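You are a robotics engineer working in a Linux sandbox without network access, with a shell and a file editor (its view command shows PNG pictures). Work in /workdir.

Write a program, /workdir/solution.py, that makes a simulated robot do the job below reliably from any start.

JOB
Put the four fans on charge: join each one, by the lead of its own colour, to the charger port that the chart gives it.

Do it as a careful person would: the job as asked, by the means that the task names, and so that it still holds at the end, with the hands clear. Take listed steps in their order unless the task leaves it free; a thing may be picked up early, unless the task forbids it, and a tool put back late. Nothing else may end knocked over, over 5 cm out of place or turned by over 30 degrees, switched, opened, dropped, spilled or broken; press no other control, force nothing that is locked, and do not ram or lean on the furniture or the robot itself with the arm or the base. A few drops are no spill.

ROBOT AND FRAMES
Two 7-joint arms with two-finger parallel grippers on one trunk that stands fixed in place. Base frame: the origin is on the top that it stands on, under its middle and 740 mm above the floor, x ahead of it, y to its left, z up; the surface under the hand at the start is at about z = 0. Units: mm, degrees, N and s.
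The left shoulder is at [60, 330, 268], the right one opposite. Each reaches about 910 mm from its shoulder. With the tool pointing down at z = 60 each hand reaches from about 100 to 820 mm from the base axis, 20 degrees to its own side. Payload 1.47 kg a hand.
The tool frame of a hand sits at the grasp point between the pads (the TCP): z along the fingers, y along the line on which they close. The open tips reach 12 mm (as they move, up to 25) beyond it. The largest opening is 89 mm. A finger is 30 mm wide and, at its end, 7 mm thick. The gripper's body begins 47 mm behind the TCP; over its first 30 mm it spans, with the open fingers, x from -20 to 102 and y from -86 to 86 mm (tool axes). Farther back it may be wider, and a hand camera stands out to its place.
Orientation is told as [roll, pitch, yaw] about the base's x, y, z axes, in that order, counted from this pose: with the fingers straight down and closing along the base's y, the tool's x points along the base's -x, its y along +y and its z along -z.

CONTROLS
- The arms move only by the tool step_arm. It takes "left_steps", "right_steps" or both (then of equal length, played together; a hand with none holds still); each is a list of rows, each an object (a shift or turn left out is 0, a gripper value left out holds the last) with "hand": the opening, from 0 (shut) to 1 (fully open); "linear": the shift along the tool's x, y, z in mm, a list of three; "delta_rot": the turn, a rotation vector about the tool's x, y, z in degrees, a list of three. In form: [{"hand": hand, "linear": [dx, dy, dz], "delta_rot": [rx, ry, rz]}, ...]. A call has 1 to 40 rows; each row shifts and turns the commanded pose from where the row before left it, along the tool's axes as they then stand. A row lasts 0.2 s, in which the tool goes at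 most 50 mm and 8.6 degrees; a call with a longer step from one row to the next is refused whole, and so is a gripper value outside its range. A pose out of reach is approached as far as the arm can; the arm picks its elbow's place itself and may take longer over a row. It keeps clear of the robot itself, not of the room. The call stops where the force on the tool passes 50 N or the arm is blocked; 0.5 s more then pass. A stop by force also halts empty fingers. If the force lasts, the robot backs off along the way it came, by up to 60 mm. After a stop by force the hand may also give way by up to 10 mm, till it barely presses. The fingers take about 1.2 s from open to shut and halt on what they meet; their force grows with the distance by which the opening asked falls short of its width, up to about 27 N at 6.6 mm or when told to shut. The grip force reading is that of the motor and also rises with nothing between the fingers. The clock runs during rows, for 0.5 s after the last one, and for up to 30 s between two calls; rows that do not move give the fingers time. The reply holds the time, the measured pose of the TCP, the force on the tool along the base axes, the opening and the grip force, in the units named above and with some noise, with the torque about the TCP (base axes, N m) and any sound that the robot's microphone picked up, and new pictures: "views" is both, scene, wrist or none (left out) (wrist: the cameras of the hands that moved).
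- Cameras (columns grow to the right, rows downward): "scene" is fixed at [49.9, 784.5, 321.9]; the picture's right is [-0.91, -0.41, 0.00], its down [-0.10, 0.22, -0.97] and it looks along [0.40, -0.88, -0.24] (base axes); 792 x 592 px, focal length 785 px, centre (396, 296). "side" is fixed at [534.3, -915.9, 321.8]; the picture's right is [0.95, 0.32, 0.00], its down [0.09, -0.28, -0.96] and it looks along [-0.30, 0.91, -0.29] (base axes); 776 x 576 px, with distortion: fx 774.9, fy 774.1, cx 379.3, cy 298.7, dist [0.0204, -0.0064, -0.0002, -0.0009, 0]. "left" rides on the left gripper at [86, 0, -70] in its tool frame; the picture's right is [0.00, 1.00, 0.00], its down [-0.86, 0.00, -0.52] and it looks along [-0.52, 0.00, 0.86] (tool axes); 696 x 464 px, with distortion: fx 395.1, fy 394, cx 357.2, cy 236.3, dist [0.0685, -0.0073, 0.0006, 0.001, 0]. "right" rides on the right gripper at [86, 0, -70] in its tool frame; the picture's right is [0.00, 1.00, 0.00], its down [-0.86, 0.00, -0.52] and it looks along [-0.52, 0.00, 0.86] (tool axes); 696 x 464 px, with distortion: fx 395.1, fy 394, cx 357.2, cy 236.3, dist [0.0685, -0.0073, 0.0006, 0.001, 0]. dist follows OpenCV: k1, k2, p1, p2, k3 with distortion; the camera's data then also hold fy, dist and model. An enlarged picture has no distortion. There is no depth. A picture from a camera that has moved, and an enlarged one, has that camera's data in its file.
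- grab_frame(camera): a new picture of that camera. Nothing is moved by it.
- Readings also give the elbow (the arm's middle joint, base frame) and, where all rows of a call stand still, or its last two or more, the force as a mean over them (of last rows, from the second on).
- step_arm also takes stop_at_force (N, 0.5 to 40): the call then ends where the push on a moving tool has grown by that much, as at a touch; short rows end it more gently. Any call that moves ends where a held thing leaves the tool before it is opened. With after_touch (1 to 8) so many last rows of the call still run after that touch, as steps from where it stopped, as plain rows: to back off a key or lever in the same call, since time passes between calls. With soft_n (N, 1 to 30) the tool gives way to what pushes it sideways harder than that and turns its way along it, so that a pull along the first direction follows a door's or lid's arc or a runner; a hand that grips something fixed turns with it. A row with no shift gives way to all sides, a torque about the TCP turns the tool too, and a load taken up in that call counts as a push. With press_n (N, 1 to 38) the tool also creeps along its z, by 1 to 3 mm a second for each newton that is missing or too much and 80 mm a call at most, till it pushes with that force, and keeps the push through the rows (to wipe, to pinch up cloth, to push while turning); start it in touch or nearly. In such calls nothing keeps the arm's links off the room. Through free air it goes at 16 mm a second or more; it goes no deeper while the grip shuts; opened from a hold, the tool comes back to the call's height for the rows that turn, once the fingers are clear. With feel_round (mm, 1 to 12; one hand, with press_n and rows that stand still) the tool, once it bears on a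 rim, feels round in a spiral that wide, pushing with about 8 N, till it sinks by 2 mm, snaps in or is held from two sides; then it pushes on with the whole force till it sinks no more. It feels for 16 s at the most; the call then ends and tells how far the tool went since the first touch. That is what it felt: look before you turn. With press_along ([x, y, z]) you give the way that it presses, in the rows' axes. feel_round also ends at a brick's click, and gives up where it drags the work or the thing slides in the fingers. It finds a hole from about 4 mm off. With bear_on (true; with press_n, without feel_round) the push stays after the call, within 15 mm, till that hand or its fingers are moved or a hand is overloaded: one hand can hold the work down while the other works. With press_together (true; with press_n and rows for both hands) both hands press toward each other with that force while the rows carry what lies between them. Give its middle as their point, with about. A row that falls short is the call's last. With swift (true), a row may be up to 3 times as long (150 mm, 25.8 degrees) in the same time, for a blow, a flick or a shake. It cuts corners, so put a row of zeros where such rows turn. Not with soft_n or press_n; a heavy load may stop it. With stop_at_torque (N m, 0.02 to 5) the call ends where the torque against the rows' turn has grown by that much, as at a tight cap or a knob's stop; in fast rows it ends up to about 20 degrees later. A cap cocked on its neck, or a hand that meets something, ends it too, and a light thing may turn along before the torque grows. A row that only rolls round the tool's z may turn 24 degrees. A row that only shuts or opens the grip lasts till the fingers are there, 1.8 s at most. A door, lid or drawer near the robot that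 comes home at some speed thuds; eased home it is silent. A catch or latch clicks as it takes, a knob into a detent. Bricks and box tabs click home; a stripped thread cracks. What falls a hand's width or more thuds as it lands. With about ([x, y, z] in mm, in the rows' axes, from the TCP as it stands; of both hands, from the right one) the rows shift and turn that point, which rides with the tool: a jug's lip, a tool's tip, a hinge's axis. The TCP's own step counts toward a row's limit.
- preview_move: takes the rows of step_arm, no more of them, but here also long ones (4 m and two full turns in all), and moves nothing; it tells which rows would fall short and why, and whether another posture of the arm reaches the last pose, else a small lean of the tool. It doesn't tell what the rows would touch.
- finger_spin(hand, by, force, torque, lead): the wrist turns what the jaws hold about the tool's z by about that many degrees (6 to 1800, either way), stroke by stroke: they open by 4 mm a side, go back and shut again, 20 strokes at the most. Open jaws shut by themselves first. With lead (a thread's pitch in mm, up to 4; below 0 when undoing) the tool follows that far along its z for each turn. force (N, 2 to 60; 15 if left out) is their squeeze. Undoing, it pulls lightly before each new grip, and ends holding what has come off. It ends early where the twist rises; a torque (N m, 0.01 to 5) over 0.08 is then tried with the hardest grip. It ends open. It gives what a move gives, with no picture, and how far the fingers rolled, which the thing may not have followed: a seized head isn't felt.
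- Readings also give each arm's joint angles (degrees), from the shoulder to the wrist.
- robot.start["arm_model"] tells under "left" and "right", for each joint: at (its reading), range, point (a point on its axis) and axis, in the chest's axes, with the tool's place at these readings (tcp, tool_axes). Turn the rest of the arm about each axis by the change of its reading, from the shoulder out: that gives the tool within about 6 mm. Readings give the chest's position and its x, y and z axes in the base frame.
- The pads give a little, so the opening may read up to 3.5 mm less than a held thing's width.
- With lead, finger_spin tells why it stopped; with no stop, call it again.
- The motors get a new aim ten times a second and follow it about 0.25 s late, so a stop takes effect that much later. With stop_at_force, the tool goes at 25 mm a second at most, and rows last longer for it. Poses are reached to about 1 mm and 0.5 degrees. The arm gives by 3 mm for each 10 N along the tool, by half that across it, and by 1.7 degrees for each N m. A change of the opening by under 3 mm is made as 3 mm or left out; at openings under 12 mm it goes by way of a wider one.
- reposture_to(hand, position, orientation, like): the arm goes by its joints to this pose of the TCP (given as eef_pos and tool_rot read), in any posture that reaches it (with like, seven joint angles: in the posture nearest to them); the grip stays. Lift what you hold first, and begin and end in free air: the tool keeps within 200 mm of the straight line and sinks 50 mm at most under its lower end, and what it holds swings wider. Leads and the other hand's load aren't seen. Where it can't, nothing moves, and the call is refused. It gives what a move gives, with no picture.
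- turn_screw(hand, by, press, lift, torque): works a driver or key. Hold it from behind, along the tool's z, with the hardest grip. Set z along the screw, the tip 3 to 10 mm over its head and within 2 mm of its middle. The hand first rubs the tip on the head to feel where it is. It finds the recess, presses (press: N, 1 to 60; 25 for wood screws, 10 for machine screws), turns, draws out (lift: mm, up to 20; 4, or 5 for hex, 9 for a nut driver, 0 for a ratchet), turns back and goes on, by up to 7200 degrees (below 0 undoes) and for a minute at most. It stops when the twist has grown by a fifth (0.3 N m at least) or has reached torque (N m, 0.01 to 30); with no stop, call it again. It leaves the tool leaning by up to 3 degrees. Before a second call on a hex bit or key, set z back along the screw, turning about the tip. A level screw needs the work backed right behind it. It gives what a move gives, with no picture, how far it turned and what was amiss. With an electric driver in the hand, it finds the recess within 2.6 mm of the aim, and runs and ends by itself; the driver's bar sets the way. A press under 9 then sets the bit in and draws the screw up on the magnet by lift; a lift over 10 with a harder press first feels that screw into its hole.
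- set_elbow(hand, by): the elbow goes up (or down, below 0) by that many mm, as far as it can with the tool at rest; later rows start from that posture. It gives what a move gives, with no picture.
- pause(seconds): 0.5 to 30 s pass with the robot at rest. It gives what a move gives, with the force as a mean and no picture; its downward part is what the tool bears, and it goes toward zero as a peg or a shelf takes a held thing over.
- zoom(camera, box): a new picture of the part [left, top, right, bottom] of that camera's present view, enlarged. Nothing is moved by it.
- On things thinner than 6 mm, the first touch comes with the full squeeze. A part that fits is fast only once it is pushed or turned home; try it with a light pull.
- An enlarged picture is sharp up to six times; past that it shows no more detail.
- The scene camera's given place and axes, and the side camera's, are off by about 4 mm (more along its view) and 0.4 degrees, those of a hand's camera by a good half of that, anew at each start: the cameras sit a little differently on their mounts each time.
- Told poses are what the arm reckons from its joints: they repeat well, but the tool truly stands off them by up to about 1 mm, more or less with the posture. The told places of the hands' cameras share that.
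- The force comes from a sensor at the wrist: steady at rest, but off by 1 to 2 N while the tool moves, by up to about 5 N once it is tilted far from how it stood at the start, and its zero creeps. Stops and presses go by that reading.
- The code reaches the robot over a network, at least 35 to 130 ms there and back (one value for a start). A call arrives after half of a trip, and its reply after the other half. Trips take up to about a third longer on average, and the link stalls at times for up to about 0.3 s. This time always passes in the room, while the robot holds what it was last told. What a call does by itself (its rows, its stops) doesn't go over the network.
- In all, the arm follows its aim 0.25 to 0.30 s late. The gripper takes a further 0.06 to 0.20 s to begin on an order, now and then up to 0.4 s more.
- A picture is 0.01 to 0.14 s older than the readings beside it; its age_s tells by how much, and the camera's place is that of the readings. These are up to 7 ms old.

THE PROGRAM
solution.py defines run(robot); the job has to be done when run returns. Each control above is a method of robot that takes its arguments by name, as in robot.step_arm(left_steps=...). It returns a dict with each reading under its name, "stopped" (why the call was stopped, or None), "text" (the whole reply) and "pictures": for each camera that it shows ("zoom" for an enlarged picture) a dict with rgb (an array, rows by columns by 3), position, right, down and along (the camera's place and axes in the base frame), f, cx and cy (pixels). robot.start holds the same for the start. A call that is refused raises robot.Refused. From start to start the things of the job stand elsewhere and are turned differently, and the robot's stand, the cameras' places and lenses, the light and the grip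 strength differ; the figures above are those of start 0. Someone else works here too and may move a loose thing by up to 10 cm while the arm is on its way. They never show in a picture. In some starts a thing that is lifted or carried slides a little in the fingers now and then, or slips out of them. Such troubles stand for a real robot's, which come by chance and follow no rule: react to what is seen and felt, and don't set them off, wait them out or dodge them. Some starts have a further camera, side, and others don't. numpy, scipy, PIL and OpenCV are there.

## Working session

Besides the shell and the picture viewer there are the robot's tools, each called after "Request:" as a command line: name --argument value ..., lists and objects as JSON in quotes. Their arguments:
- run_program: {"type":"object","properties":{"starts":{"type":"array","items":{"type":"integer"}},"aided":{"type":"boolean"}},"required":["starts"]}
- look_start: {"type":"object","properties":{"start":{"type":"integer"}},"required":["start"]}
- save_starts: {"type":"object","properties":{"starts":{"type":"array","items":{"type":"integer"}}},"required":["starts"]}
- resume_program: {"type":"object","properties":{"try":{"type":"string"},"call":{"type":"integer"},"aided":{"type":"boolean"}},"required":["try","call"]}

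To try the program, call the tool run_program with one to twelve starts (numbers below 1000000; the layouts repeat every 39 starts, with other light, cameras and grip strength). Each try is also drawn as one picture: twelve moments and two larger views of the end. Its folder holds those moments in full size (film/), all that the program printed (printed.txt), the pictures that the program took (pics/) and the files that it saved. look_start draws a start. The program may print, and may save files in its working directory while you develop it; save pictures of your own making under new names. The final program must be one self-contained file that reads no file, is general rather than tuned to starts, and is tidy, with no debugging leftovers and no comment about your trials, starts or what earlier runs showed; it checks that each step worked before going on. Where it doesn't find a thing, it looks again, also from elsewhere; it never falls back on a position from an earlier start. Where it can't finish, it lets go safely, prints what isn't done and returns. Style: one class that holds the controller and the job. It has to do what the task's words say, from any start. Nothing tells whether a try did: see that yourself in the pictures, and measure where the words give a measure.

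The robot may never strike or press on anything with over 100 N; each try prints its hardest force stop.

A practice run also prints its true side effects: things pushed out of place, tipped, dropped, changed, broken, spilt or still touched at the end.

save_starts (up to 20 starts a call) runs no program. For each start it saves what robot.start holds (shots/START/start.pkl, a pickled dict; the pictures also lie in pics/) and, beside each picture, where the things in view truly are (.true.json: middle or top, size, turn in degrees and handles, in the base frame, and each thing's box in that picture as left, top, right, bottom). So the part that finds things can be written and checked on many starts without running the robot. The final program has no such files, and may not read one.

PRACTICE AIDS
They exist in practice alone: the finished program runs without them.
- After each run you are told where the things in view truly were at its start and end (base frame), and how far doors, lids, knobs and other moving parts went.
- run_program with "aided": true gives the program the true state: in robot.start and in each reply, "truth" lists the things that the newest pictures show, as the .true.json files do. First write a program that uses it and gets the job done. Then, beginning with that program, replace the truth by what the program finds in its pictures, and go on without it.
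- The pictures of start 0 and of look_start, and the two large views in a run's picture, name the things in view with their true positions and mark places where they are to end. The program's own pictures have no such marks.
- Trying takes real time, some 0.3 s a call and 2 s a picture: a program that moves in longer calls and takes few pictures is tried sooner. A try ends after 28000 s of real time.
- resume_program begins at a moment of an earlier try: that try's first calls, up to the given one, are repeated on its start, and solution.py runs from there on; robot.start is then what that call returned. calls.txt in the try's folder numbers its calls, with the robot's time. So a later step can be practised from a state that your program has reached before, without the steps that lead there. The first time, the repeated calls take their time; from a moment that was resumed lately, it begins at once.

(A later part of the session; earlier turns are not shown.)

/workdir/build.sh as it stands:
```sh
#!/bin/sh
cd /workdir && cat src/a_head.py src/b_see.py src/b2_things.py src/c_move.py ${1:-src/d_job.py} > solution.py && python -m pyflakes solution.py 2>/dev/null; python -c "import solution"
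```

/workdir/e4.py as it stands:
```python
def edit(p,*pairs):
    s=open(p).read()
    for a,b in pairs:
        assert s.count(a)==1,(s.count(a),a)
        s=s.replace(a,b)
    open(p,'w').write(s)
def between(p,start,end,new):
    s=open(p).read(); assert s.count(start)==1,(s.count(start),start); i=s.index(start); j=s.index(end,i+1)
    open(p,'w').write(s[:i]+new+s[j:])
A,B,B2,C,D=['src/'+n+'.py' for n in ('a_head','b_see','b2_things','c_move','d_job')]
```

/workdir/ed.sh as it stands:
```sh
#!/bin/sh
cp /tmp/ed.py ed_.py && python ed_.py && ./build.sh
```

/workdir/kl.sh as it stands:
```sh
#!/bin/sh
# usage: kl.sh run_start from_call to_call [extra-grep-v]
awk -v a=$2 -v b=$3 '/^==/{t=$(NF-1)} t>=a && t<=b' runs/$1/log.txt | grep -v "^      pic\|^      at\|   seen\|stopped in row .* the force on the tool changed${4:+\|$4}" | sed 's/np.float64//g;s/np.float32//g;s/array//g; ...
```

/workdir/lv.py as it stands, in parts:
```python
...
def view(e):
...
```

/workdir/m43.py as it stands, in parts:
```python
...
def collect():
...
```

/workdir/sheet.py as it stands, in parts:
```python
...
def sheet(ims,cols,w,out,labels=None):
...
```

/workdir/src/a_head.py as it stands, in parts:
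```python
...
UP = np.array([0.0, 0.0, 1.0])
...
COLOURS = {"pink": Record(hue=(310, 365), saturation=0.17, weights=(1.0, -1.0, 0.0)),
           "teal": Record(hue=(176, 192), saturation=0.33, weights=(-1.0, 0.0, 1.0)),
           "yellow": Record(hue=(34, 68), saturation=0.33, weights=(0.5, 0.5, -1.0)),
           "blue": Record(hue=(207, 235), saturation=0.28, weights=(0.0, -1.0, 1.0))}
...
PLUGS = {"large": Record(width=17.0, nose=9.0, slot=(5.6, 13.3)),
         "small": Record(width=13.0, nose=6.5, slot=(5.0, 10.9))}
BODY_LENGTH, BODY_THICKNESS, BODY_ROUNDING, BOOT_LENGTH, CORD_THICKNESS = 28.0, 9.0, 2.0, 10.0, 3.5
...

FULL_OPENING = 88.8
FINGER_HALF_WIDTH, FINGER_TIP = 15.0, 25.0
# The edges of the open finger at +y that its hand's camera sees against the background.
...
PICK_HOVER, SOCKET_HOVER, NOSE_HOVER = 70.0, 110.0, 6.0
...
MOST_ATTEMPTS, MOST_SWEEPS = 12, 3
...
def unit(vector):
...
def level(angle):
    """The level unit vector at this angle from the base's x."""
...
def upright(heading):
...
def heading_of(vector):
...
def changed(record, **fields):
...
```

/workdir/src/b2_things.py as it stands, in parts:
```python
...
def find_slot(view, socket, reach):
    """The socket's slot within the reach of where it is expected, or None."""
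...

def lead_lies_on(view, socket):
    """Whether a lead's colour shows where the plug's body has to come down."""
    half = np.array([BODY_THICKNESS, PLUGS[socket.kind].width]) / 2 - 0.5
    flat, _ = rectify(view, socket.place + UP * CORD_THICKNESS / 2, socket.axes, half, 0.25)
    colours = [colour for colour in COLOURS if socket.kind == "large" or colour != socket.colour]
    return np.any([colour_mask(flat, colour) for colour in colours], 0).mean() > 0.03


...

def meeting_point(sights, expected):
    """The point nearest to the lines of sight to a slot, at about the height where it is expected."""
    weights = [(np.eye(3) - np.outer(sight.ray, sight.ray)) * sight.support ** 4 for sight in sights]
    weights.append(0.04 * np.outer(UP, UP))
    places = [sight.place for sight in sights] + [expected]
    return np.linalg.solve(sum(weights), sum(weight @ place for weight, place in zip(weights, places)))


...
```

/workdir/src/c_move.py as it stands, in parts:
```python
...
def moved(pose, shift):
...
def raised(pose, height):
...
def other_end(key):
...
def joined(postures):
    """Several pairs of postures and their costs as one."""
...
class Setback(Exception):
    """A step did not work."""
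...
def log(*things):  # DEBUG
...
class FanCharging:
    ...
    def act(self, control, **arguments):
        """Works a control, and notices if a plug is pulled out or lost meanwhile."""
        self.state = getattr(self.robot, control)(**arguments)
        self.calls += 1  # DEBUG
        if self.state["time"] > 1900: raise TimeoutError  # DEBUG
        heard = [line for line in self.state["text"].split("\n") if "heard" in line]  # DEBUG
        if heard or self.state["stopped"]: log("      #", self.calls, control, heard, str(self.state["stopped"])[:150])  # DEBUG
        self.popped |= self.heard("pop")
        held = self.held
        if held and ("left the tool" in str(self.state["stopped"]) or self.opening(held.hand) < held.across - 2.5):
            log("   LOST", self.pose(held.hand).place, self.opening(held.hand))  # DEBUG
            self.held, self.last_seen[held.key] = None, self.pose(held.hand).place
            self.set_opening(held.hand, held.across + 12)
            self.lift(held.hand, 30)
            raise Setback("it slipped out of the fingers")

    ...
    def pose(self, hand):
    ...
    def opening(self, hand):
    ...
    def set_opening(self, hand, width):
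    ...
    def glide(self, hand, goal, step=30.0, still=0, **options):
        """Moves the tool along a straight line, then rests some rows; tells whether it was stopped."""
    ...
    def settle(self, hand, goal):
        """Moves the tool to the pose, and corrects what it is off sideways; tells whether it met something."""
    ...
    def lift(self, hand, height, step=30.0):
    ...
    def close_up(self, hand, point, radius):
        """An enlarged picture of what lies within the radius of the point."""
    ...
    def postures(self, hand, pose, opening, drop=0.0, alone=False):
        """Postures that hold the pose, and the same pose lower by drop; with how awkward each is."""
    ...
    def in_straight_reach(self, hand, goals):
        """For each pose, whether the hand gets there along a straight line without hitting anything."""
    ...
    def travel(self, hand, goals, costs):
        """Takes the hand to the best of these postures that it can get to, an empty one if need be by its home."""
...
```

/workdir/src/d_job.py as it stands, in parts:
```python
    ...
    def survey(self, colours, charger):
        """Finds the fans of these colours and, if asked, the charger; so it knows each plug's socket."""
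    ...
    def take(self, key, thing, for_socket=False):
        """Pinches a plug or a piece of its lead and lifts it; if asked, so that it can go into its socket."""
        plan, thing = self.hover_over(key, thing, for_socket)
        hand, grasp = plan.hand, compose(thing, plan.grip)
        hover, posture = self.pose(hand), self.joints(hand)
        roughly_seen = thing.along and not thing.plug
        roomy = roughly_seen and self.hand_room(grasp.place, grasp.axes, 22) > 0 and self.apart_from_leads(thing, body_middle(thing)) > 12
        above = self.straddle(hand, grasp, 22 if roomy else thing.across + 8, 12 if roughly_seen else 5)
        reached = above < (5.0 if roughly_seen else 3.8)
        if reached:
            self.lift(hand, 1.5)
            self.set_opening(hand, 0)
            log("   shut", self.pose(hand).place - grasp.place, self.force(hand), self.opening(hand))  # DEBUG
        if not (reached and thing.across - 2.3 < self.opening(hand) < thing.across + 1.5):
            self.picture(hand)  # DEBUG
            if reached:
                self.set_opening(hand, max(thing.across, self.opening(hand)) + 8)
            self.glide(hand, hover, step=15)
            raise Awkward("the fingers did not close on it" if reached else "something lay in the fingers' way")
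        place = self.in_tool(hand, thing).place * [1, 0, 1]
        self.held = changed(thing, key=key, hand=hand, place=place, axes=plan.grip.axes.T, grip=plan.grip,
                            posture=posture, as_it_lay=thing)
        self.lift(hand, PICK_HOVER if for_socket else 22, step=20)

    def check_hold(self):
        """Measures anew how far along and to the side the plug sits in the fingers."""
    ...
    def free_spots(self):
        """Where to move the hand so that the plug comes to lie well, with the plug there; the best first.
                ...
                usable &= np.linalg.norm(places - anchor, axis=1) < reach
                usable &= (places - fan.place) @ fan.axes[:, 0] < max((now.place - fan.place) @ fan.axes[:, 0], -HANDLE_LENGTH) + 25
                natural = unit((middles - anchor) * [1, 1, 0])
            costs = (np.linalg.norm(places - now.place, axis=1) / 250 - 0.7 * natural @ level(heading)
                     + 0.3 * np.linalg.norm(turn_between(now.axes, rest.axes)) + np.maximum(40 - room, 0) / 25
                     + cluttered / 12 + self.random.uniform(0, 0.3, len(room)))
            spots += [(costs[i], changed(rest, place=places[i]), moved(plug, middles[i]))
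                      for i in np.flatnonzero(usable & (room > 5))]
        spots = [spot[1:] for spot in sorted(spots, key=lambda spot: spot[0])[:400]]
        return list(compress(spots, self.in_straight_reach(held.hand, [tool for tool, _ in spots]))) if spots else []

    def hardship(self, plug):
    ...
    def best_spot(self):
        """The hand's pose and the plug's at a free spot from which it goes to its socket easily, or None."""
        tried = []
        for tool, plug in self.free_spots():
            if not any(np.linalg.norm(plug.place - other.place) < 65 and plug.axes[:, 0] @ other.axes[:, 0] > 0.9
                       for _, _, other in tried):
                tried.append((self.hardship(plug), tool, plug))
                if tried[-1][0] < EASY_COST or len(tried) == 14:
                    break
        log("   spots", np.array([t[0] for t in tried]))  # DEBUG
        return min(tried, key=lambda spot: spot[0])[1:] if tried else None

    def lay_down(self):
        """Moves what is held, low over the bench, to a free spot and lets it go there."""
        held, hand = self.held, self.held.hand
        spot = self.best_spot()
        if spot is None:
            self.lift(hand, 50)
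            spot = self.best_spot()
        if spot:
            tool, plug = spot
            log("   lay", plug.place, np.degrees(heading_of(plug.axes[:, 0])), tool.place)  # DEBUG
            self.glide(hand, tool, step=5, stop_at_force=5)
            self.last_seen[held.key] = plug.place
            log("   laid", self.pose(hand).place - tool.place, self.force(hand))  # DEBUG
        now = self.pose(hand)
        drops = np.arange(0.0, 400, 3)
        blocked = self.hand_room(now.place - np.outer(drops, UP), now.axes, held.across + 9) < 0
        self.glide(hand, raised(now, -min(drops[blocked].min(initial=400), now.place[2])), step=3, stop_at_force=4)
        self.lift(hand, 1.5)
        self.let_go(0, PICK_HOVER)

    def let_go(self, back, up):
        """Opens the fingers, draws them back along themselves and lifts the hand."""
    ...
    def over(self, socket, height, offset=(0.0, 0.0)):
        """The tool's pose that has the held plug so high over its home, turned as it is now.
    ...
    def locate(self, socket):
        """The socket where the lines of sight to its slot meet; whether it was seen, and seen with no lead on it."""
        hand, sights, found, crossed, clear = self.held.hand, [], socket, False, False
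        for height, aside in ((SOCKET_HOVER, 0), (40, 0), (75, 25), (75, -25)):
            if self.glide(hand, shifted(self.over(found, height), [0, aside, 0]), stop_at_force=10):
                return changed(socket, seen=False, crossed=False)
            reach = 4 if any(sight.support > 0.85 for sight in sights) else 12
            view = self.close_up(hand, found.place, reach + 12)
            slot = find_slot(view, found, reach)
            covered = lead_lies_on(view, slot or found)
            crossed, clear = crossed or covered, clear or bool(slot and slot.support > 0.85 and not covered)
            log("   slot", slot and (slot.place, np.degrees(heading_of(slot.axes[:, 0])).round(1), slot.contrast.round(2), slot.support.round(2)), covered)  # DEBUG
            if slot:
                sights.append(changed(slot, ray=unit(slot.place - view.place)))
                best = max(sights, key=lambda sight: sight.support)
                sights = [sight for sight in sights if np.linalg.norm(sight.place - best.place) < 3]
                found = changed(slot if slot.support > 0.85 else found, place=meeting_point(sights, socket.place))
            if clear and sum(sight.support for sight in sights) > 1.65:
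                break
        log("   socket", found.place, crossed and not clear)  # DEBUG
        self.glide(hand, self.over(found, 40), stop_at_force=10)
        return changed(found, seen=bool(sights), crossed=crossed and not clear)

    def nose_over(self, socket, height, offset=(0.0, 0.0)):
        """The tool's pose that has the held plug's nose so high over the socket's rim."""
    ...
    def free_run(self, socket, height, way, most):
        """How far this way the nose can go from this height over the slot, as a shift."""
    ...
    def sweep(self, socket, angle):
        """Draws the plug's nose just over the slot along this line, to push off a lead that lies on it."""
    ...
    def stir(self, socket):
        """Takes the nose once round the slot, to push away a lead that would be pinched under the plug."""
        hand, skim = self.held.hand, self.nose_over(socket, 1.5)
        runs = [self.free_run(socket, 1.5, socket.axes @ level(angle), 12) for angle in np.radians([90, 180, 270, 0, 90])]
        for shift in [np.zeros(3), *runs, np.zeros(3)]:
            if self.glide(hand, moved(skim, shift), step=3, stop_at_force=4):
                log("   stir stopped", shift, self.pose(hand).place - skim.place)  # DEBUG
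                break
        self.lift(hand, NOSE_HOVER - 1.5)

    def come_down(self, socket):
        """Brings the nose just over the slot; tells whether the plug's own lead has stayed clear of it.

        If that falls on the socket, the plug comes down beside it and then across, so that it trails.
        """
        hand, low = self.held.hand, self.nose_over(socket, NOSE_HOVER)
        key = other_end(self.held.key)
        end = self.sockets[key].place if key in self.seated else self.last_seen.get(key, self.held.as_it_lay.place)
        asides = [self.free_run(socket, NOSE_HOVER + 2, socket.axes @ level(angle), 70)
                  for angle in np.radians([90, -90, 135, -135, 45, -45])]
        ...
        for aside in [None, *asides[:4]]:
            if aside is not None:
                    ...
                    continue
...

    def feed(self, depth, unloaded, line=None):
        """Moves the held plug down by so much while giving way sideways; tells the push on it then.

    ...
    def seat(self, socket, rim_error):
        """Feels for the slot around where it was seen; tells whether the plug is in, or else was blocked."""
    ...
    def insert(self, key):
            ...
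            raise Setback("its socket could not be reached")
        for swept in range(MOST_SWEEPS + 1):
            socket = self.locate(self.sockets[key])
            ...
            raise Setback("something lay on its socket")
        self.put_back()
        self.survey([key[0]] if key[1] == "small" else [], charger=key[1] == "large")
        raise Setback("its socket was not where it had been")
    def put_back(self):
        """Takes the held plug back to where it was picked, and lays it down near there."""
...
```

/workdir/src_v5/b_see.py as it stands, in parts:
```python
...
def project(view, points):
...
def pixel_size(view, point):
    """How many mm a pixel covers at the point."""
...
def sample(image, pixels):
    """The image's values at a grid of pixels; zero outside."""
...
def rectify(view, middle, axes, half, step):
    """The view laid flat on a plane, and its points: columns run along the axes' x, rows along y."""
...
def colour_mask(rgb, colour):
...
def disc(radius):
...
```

View /workdir/v/o.png

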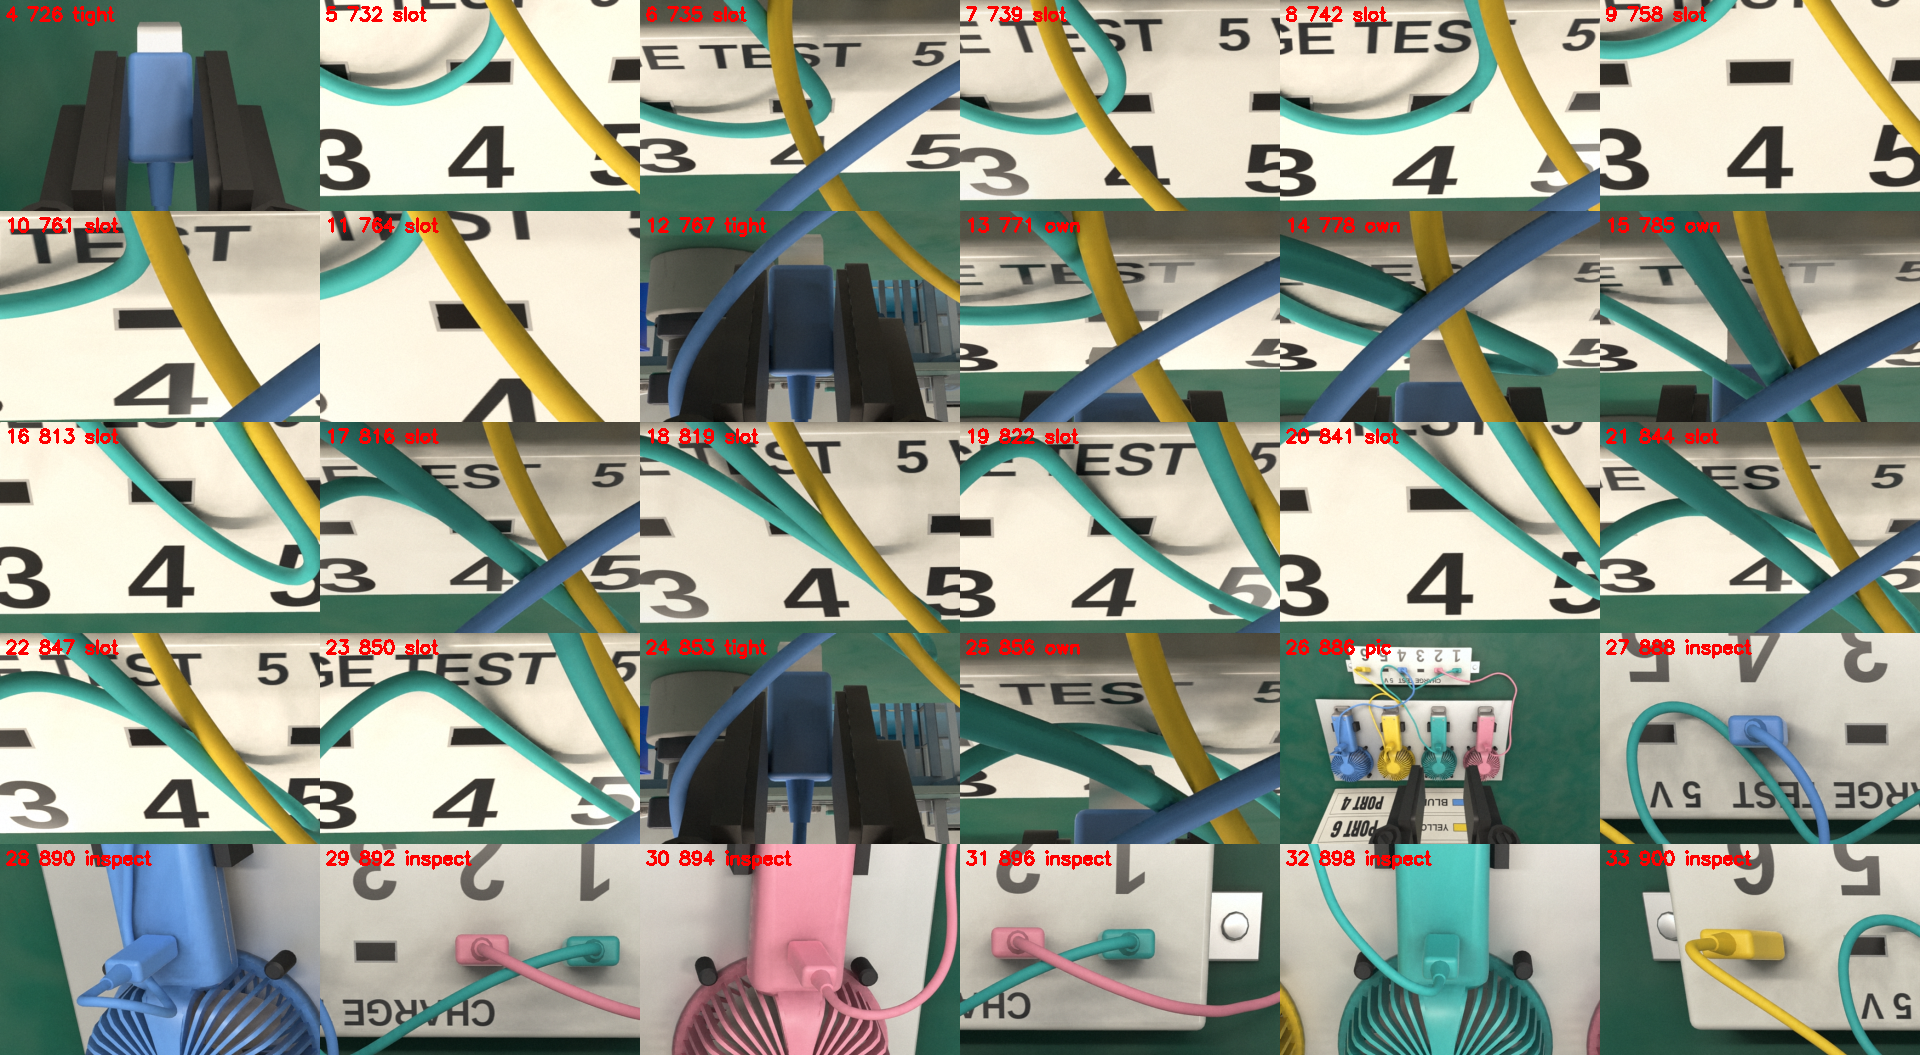

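```bash
cd /workdir && cat > /tmp/ed.py <<'EOF'
from e4 import *
between(B2,"def lead_lies_on(","def meeting_point(",'''def landing_patch(view, socket, margin):
    """The view of where a lead would show if it lay under the plug's body, with a margin; and its points."""
    away = unit((socket.place - view.place) * [1, 1, 0])
    half = np.array([BODY_THICKNESS, PLUGS[socket.kind].width]) / 2 + 1 - 1.5 * np.abs(away @ socket.axes[:, :2])
    return rectify(view, socket.place + 1.5 * away, socket.axes, half + margin, PATCH_STEP)


def lead_lies_on(view, socket):
    """Whether a lead's colour shows where the plug has to come down; one that looks thick hangs in the air."""
    pixels, size = project(view, landing_patch(view, socket, -0.5)[1]), pixel_size(view, socket.place)
    share = 0.0
    for colour in COLOURS:
        if socket.kind == "large" or colour != socket.colour:
            mask = np.uint8(colour_mask(cv2.GaussianBlur(view.rgb, (0, 0), 1.5), colour))
            core = cv2.distanceTransform(mask, cv2.DIST_L2, 5) * size > 0.68 * CORD_THICKNESS
            thin = cv2.distanceTransform(np.uint8(~core), cv2.DIST_L2, 5) * size > CORD_THICKNESS
            share += sample(np.float32(mask & thin), pixels).mean()
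    log("      lies", share)  # DEBUG
    return share > 0.04


def own_lead_lies_on(view, socket):
    """Whether the edges of a lead of the fan's own colour show where the plug has to come down."""
    flat, _ = landing_patch(view, socket, 1.3)
    own = cv2.erode(np.uint8(colour_mask(flat, socket.colour)), disc(1.3 / PATCH_STEP), borderValue=0) > 0
    slope = np.hypot(*np.gradient(cv2.GaussianBlur(np.log(flat.mean(-1) + 0.02), (0, 0), 2.0), PATCH_STEP))
    log("      own", own.mean(), own.mean() > 0.02 and np.percentile(slope[own], 97))  # DEBUG
    return own.mean() > 0.02 and np.percentile(slope[own], 97) > 0.125


''')
edit(A,("FULL_OPENING = 88.8\n","PATCH_STEP = 0.15\n\nFULL_OPENING = 88.8\n"))
EOF
./ed.sh; cat > m45.py <<'EOF'
from m43 import *
L=[]
S.log=lambda *a:L.append(a)
R=[r for r in collect()]
V=[]
for n,v,s in R:
    s=S.find_slot(v,s,5) or s
    S.lead_lies_on(v,s); V.append((L[-1][1],n,v,s))
V.sort(key=lambda r:-r[0]); print(np.round([v[0] for v in V],2))
ims=[]
for val,n,v,s in V[:24]:
    im=np.ascontiguousarray(np.clip(v.rgb*255,0,255).astype(np.uint8))
    c=S.landing_patch(v,s,-.5)[1][[0,0,-1,-1],[0,-1,-1,0]]
    cv2.polylines(im,[S.project(v,c).astype(np.int32)],True,(255,0,0),2)
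    ims.append(im)
sheet(ims,6,300,'v/o.png',[f"{n} {val:.2f}" for val,n,_,_ in V[:24]])
EOF
python m45.py
```

```text
[0.72 0.62 0.37 0.35 0.2  0.11 0.09 0.08 0.07 0.05 0.03 0.   0.   0.   0.   0.   0.   0.   0.   0.   0.   0.   0.   0.   0.   0.   0.   0.   0.   0.   0.   0.   0.
 0.   0.   0.   0.   0.   0.   0.   0.   0.   0.   0.   0.   0.   0.   0.   0.   0.   0.   0.   0.   0.   0.   0.   0.   0.   0.   0.   0.   0.   0.   0.   0.   0.
 0.   0.   0.   0.   0.   0.   0.   0.   0.   0.   0.   0.   0.   0.   0.   0.   0.   0.   0.   0.   0.   0.   0.   0.   0.   0.   0.   0.   0.   0.   0.   0.   0.
 0.   0.   0.   0.   0.   0.   0.   0.   0.   0.   0.   0.   0.   0.   0.   0.   0.   0.   0.   0.   0.   0.   0.   0.   0.   0.   0.   0.   0.   0.   0.   0.   0.
 0.   0.   0.   0.   0.   0.   0.   0.   0.   0.   0.   0.   0.   0.   0.   0.   0.   0.   0.   0.   0.   0.  ]
```

View /workdir/v/o.png

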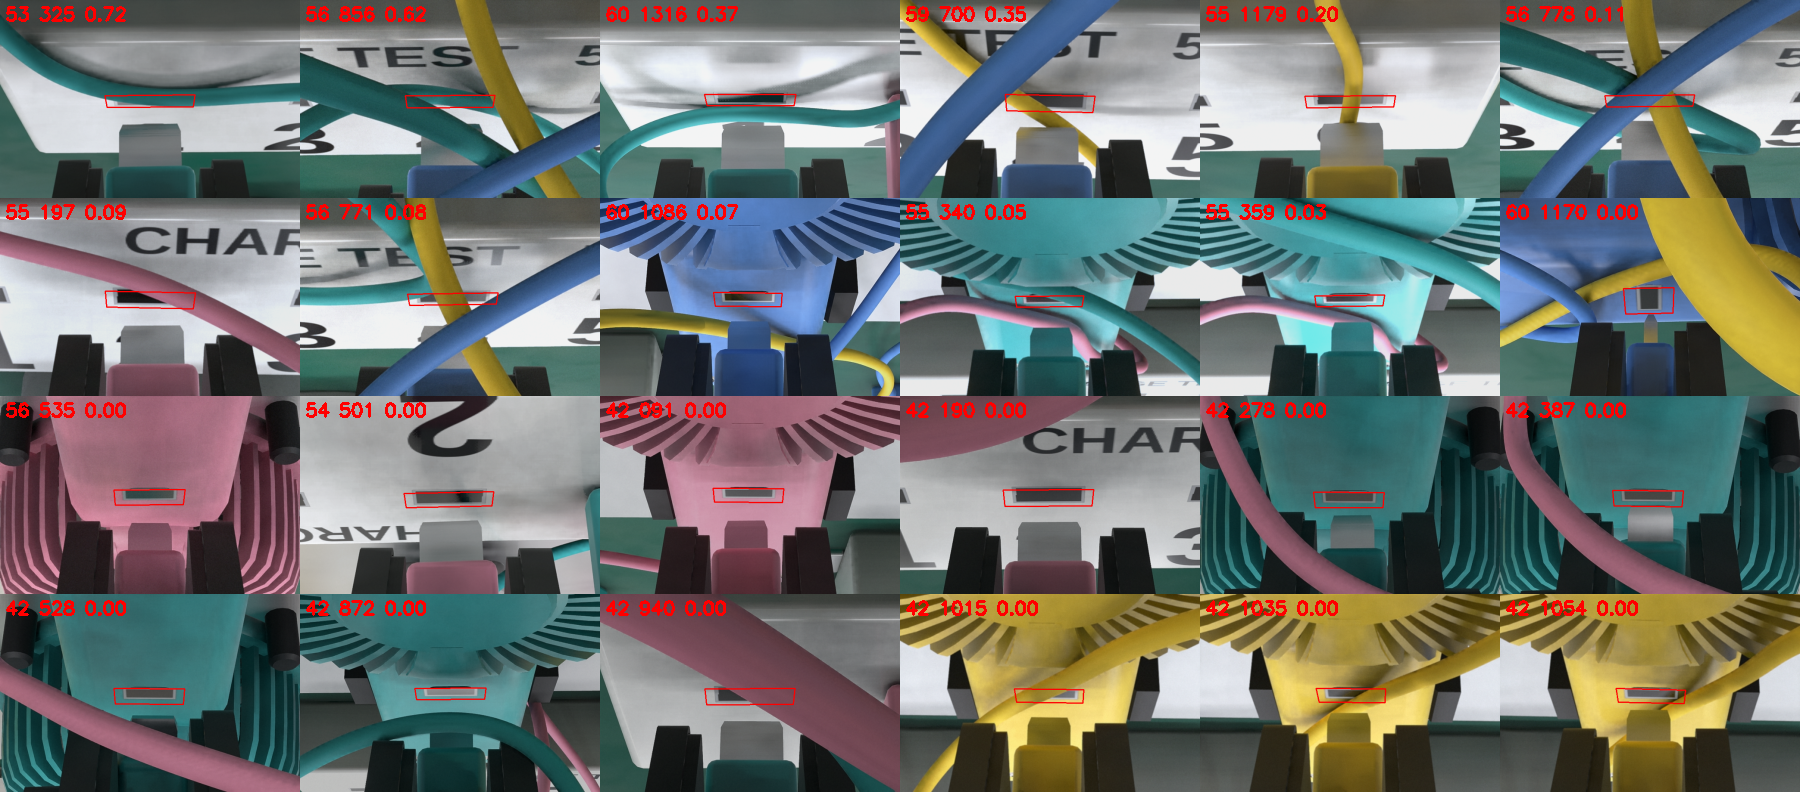

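```bash
cd /workdir && grep -h "   shut" runs/0{16,17,18,19,20,22}*/log.txt | awk '{print $NF}' | sort -n | uniq -c | awk '{printf "%s:%s ",$2,$1}'; echo; ./kl.sh 022_start60 700 1040 "feed\|   push \|slot\|astray\|plan" | cut -c1-220
```

```text
0.0:40 0.7:1 0.8:2 1.1:5 1.2:4 1.5:3 1.6:3 1.7:1 1.9:9 2.0:20 2.1:1 2.2:1 2.4:6 5.9:1 6.5:1 8.7:2 8.8:6 8.9:1 9.1:2 9.2:6 9.3:3 12.7:17 12.8:60 12.9:55 13.1:4 13.2:34 13.3:37 16.6:19 16.7:34 16.8:67 16.9:5 17.0:1 17.1:30 17.2:39 17.3:14 17.6:1 18.5:1 18.7:1 18.8:1 
== ('teal', 'large') 506 719.0 77.25
 awkward no hand can take it where it lies
 pieces 1530 [138.97 298.62 4.49] [(([163., 282., 6.]), 33, 138), (([174., 273., 3.]), 40, 147), (([186., 267., 3.]), 58, 160), (([201., 265., 4.]), 72, -178), (([216., 2
 touch [ 0.13 -0.32 -2.46] [0.2 0. 1.2]
 shut [-0.17 -0.42 -1.56] [-0.1 0.1 0.8] 1.2
 touch [ 0.5 -0.09 -3.65] [ 0.3 -0.1 1.4]
 shut [ 0.2 -0.19 -2.35] [ 0. -0.2 0.9] 1.2
 touch [ 0.54 -0.12 -4.27] [0.1 0.1 1.2]
 shut [ 0.44 -0.22 -2.57] [-0.5 0.4 0.8] 2.0
 spots [2.33]
 lay [176. 300. 4.5] 180.0 [263.27 300. 52.7 ]
 laid [ 0.83 0.8 -0.4 ] [ 0.1 -0.1 0.9]
SETBACK ('teal', 'large') no hand can take it where it lies
== ('teal', 'large') 563 804.7 89.17
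 awkward no hand can take it where it lies
 lying True 1.0 [169.11 327.44 4.47]
 stereo [ 0.25 -3.1 ] -0.98 (0, 5.0)
 close large True [169.18 327.53 4.5 ] 123.15 0.0 1.0
 touch [ 0.01 0.46 -1.15] [ 0. -0.1 1.3]
 shut [0.01 0.46 0.65] [-0.3 0. 1.1] 1.2
 pieces 1991 [169.18 327.53 4.5 ] [(([183., 313., 11.]), 27, 115), (([187., 299., 7.]), 37, 130), (([196., 287., 4.]), 52, 130), (([208., 278., 2.]), 64, 154), (([222., 2
 touch [ 0.19 0.12 -1.84] [ 0.1 -0.3 1.3]
 shut [0.09 0.02 0.46] [0. 0.1 1.6] 0.0
 touch [ 0.68 -0.42 -4.06] [0.5 0.1 1.9]
 shut [ 0.28 0.18 -3.56] [0. 2.7 1. ] 1.6
 spots [1.32]
 lay [206. 330. 4.5] 180.0 [285.75 330. 52.5 ]
 laid [ 0.85 -0.1 0. ] [ 0. -0.1 0.9]
SETBACK ('teal', 'large') no hand can take it where it lies
== ('teal', 'large') 630 899.2 101.33
 lying True 1.0 [207.98 376.23 4.49]
 close large True [207.98 376.23 4.49] 85.58 0.06 1.0
 short [205.46 343.72 43.67] [ 0.34 1.18 33.23] time: 914.3 left_eef_pos: [205.8, 344.9, 76.9] left_tool_rot: [-0.1, 63.0, -94.4] left_force: [-0.2, 0.1, 1.5] left_wrist_
 touch [ 0.34 1.18 51.23] [-0.2 0.1 1.5]
 awkward something lay in the fingers' way
 lying True 1.0 [207.1 376.19 4.47]
 stereo [-1.43 -1.57] -0.43 (0, 5.0)
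 close large True [207.12 376.31 4.5 ] 85.61 -0.0 0.89
 touch [-0.48 0.39 -1.23] [0.3 0.4 1.9]
 shut [-0.78 -0.01 -0.23] [0. 0.2 1.8] 16.8
 spots [3.91 9. 9. 9. 9. inf 9. ]
 lay [217.57 403.79 4.5 ] 100.0 [217.67 403.22 49.6 ]
 laid [ 0.53 -0.02 -0.1 ] [ 0.3 -0.1 1. ]
SETBACK ('teal', 'large') something lay in the fingers' way
== ('teal', 'large') 671 965.0 119.16
 lying True 1.0 [220.2 403.61 4.51]
 stereo [-0.27 1.08] 0.86 (0, 5.0)
 close large True [220.12 403.68 4.5 ] 92.32 -0.0 1.0
 touch [-0.14 0.34 -0.67] [-0.8 -1.8 6.2]
 shut [-0.04 0.14 0.83] [-0.8 -1.5 5.2] 17.2
 tight [-0.21 -0.09 -0.02] 0.69 (([-14.81, -0.68, -0.41]), 90)
 refused right [160. 170. 228.] [ 96. 3. -12. 116. -18. 56. -74.] it found no way there; nothing moved
 short [159.88 169.79 228.23] [ 0.92 15.71 12.77] time: 1012.2 left_eef_pos: [300.0, 499.7, 349.7] left_tool_rot: [-0.1, 0.0, 90.0] left_force: [0.1, 0.2, 1.2] left_wrist
 refused right [151. 141. 173.] [ 99. 7. -7. 122. -37. 58. -66.] it found no way there; nothing moved
 short [151.13 141.15 172.65] [ 9.77 44.35 68.35] time: 1013.0 left_eef_pos: [300.1, 499.7, 349.7] left_tool_rot: [-0.1, 0.0, 90.0] left_force: [0.1, 0.3, 1.4] left_wrist
 refused right [151. 141. 173.] [109. 7. -18. 122. -36. 58. -67.] it found no way there; nothing moved
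 short [151.13 141.15 172.65] [ 9.77 44.35 68.45] time: 1013.9 left_eef_pos: [300.0, 499.7, 349.7] left_tool_rot: [-0.1, 0.0, 90.0] left_force: [0.0, 0.3, 1.1] left_wrist
SETBACK ('teal', 'large') its socket could not be reached
 spots [2.1]
 lay [213. 432.12 4.5 ] 120.0 [229.46 404.3 97.5 ]
 laid [ 0.04 0. -0.3 ] [-0.3 -0.9 4.9]grep: runs/019*/log.txt: No such file or directory
```

```bash
cd /workdir && cat > /tmp/ed.py <<'EOF'
from e4 import *
between(B2,"def lead_lies_on(","def meeting_point(",'''def leads_on(view, socket):
    """The colours of the leads that lie where the plug has to come down, a fan's own colour aside.

    A lead that looks too thick hangs in the air, nearer to the camera.
    """
    pixels, size = project(view, landing_patch(view, socket, -0.5)[1]), pixel_size(view, socket.place)
    blurred, found = cv2.GaussianBlur(view.rgb, (0, 0), 1.5), set()
    for colour in COLOURS:
        mask = np.uint8(colour_mask(blurred, colour))
        core = cv2.distanceTransform(mask, cv2.DIST_L2, 5) * size > 0.64 * CORD_THICKNESS
        thin = cv2.distanceTransform(np.uint8(~core), cv2.DIST_L2, 5) * size > CORD_THICKNESS
        if sample(np.float32(mask & thin), pixels).mean() > 0.08:
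            found.add(colour)
    return found if socket.kind == "large" else found - {socket.colour}


def own_lead_on(view, socket):
    """Whether the edges of a lead of the fan's own colour show where the plug has to come down."""
    flat, _ = landing_patch(view, socket, 1.3)
    own = cv2.erode(np.uint8(colour_mask(flat, socket.colour)), disc(1.3 / PATCH_STEP), borderValue=0) > 0
    slope = np.hypot(*np.gradient(cv2.GaussianBlur(np.log(flat.mean(-1) + 0.02), (0, 0), 2.0), PATCH_STEP))
    return own.mean() > 0.02 and np.percentile(slope[own], 97) > 0.125


''')
edit(C,("self.opening(held.hand) < held.across - 2.5):","self.opening(held.hand) < held.across - PAD_GIVE):"))
edit(A,("FINGER_HALF_WIDTH, FINGER_TIP = 15.0, 25.0","FINGER_HALF_WIDTH, FINGER_TIP, PAD_GIVE = 15.0, 25.0, 3.2"))
edit(D,("            self.lift(hand, 1.5)\n            self.set_opening(hand, 0)\n","            self.lift(hand, 0.5 if thing.along else 1.5)\n            self.set_opening(hand, 0)\n"),
 ("thing.across - 2.3 < self.opening(hand)","thing.across - PAD_GIVE < self.opening(hand)"),
 ("covered = lead_lies_on(view, slot or found)","covered = bool(leads_on(view, slot or found))"),
 ('''        spots = [spot[1:] for spot in sorted(spots, key=lambda spot: spot[0])[:400]]
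        return list(compress(spots, self.in_straight_reach(held.hand, [tool for tool, _ in spots]))) if spots else []
''','''        return [spot[1:] for spot in sorted(spots, key=lambda spot: spot[0])[:400]]
'''),
 ('''        """The hand's pose and the plug's at a free spot from which it goes to its socket easily, or None."""
        tried = []
        for tool, plug in self.free_spots():
''','''        """The hand's pose and the plug's at a spot in straight reach, from which it goes to its socket easily; or None."""
        spots, tried = self.free_spots(), []
        for tool, plug in spots and compress(spots, self.in_straight_reach(self.held.hand, [tool for tool, _ in spots])):
'''),
 ('''    def lay_down(self):
''','''    def carry_into_the_open(self):
        """Takes what is held over an arch to one of the free spots, and lower there; tells whether that worked."""
        held, hand = self.held, self.held.hand
        turns = np.radians([0, 90, 180, 270] if held.along else [0])
        poses = [changed(tool, axes=upright(angle) @ tool.axes) for tool, _ in self.free_spots()[::25] for angle in turns]
        if not (poses and self.travel(hand, *joined(self.postures(hand, pose, 30, 50) for pose in poses))):
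            return False
        log("   carried", self.pose(hand).place)  # DEBUG
        self.glide(hand, raised(self.pose(hand), -50), step=5, stop_at_force=4)
        self.last_seen[held.key] = self.pose(hand).place
        return True

    def lay_down(self):
'''),
 ('''            spot = self.best_spot()
        if spot:
''','''            spot = self.best_spot() or self.carry_into_the_open() and self.best_spot()
        if spot:
'''))
between(D,"    def come_down(self","    def feed(self",'''    def leads_under(self, socket):
        """Brings the nose just over the slot; tells the colours of the leads that then lie in the plug's way."""
        self.settle(self.held.hand, self.nose_over(socket, NOSE_HOVER))
        view = self.close_up(self.held.hand, socket.place, 20)
        slot = find_slot(view, socket, 5) or socket
        log("      own", leads_on(view, slot), socket.kind == "small" and own_lead_on(view, slot))  # DEBUG
        return leads_on(view, slot) | ({socket.colour} if socket.kind == "small" and own_lead_on(view, slot) else set())

    def come_down(self, socket):
        """Brings the nose just over the slot and clears that; tells the colours of the leads that stay on it.

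        If the plug's own lead falls there, the plug comes down beside it and then across, so that it trails.
        """
        hand, low = self.held.hand, self.nose_over(socket, NOSE_HOVER)
        key = other_end(self.held.key)
        end = self.sockets[key].place if key in self.seated else self.last_seen.get(key, self.held.as_it_lay.place)
        asides = [self.free_run(socket, NOSE_HOVER + 2, socket.axes @ level(angle), 70)
                  for angle in np.radians([90, -90, 135, -135, 45, -45])]
        asides = sorted((aside for aside in asides if np.linalg.norm(aside) > 25), key=lambda aside: aside @ (socket.place - end))
        for aside in [None, *asides[:4]]:
            if aside is not None:
                beside = moved(low, aside + UP * 2)
                self.glide(hand, self.over(socket, SOCKET_HOVER), stop_at_force=10)
                if not self.in_straight_reach(hand, [beside])[0]:
                    continue
                log("   aside", aside)  # DEBUG
                if self.glide(hand, moved(self.over(socket, SOCKET_HOVER), aside), stop_at_force=6) or self.glide(hand, beside, stop_at_force=6):
                    continue
            if socket.kind == "large" and not self.leads_under(socket):
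                return set()
            self.stir(socket)
            leads = self.leads_under(socket)
            if socket.colour not in leads:
                break
        return leads

''')
edit(D,('''        for shift in [np.zeros(3), *runs, np.zeros(3)]:
''','''        self.settle(hand, self.nose_over(socket, NOSE_HOVER))
        for shift in [np.zeros(3), *runs, np.zeros(3)]:
'''))
between(D,"        for swept in range(MOST_SWEEPS + 1):","        self.put_back()\n        self.survey(",'''        patient = self.balked.count(key) < 2
        for swept in range(MOST_SWEEPS + 1):
            socket, anyhow = self.locate(self.sockets[key]), swept == MOST_SWEEPS and not patient
            if socket.seen and (anyhow or not socket.crossed):
                self.check_hold()
                leads = self.come_down(socket)
                if patient and key[0] in leads:
                    break
                if (anyhow or leads <= {key[0]}) and self.seat(socket, 1.2 + 0.6 * swept):
                    self.sockets[key] = socket
                    self.seated.add(key)
                    return self.let_go(55, 65)
            if swept == MOST_SWEEPS or not (socket.seen or socket.crossed):
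                break
            for angle in (45, 135):
                self.sweep(socket, heading_of(socket.axes[:, 0]) + np.radians(angle + 45 * swept))
        if socket.seen or socket.crossed:
            self.balked.append(key)
            raise Setback("a lead kept lying on its socket")
''')
EOF
./ed.sh; ./kl.sh 022_start55 50 60 | tail -32; cat sm.py
```

```text
== ('pink', 'small') 33 51.7 15.55
 plan left 32.0 1.23 [ 96. 38. -80. 145. 13. 87. 144.] [ 70. -2. -38. 126. 15. 83. 26.]
 lying True 1.0 [188.18 357.49 4.57]
 stereo [ 1.06 -5.27] -0.04 (0, 5.0)
 close small True [188.17 357.65 4.5 ] 151.44 0.0 0.95
 touch [-0.15 0.46 -0.87] [-1.9 -0.1 0.2]
 shut [-0.05 0.46 0.43] [-1.9 0. -0.3] 12.9
 tight [0.04 0. 0. ] 0.62 (([-16.01, 0.15, 0.06]), 90)
 slot (([282.01, 108.48, 42.2 ]), (-0.3), (0.98), (1.0)) False
 slot (([282.3 , 108.46, 42.2 ]), (-0.4), (0.84), (1.0)) False
 socket [281.8 108.48 41.91] False
 tight [ 0.71 -0.15 -0.01] 0.61 (([-16.83, 0.23, 0.38]), 3)
 own 0.4 0.04
 push [0. 0.] [ 0.46 -0.98 13.14]
 feed 2.0 [ 0.26 -0.78 11.14] [0. 0.2 0.1] 
 feed 2.0 [ 0.56 -0.78 8.84] [-0.3 0.2 0.1] 
 feed 1.0 [ 0.46 -0.78 7.84] [-0.3 -0.2 0.3] 
 feed 1.0 [ 0.56 -0.98 6.94] [-0.7 -0.3 1.3] 
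 feed 1.0 [ 0.16 -0.78 6.54] [ 1.3 -0.4 2.1] 
 feed 1.0 [ 0.16 -0.58 6.14] [ 0.2 -0.1 3.2] 
 feed 1.0 [ 0.16 -0.78 5.44] [-0.2 0.3 5.1] 
 feed 1.0 [ 0.16 -0.78 5.44] [-0.5 0.7 6.7] 
 feed 1.0 [ 0.36 -0.78 5.34] [-1.1 1.4 9.7] 
 feed 2.0 [ 0.56 -0.58 5.04] [-1.2 2.2 15.7] 
 feed 2.0 [0.56 0.02 2.54] [-0.7 1.1 14.5] 
 # 110 step_arm ['heard: snap'] None
 feed 2.0 [ 0.56 0.12 -0.86] [ 0.3 1.3 12.3] SNAP
 feed -3.69 [ 0.16 0.62 -0.36] [ 0.4 -2.5 0.9] 
 pushed [0. 0.] True 0.09 1.16 15.7 -7.36 [ 0.16 0.62 -0.36] 0.9
 depth 0.16 {'left': (0.09844070786153689), 'right': 0.0}
import re,glob,sys
for d in sorted(glob.glob(f'runs/{sys.argv[1]}_*'),key=lambda d:int(d.split('start')[1])):
    o=d.split('start')[1]+':'; 
    for l in open(d+'/log.txt'):
        if l.startswith('=='): o+=f" |{''.join(x[0] for x in re.findall(chr(39)+r'(\w+)'+chr(39),l))}@{float(l.split()[-2]):.0f} "
        if l.startswith('   pushed'): o+='S' if ' True ' in l else 'H' if float(re.sub(r'\[.*?\]','',l).split()[4])>20 else '.'
        if l.startswith('   sweep'): o+='~'
        if l.startswith('   lay '): o+='L'
        if l.startswith('   aside'): o+='>'
        if l.startswith('   stir'): o+='x'
        if l.startswith('   LOST'): o+='!'
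        if l.startswith('   astray'): o+='a'
        if l.startswith('   touch'): o+='t'
        if l.startswith('   pieces'): o+='c'
        if 'pop' in l: o+='P'
    print(o)
```

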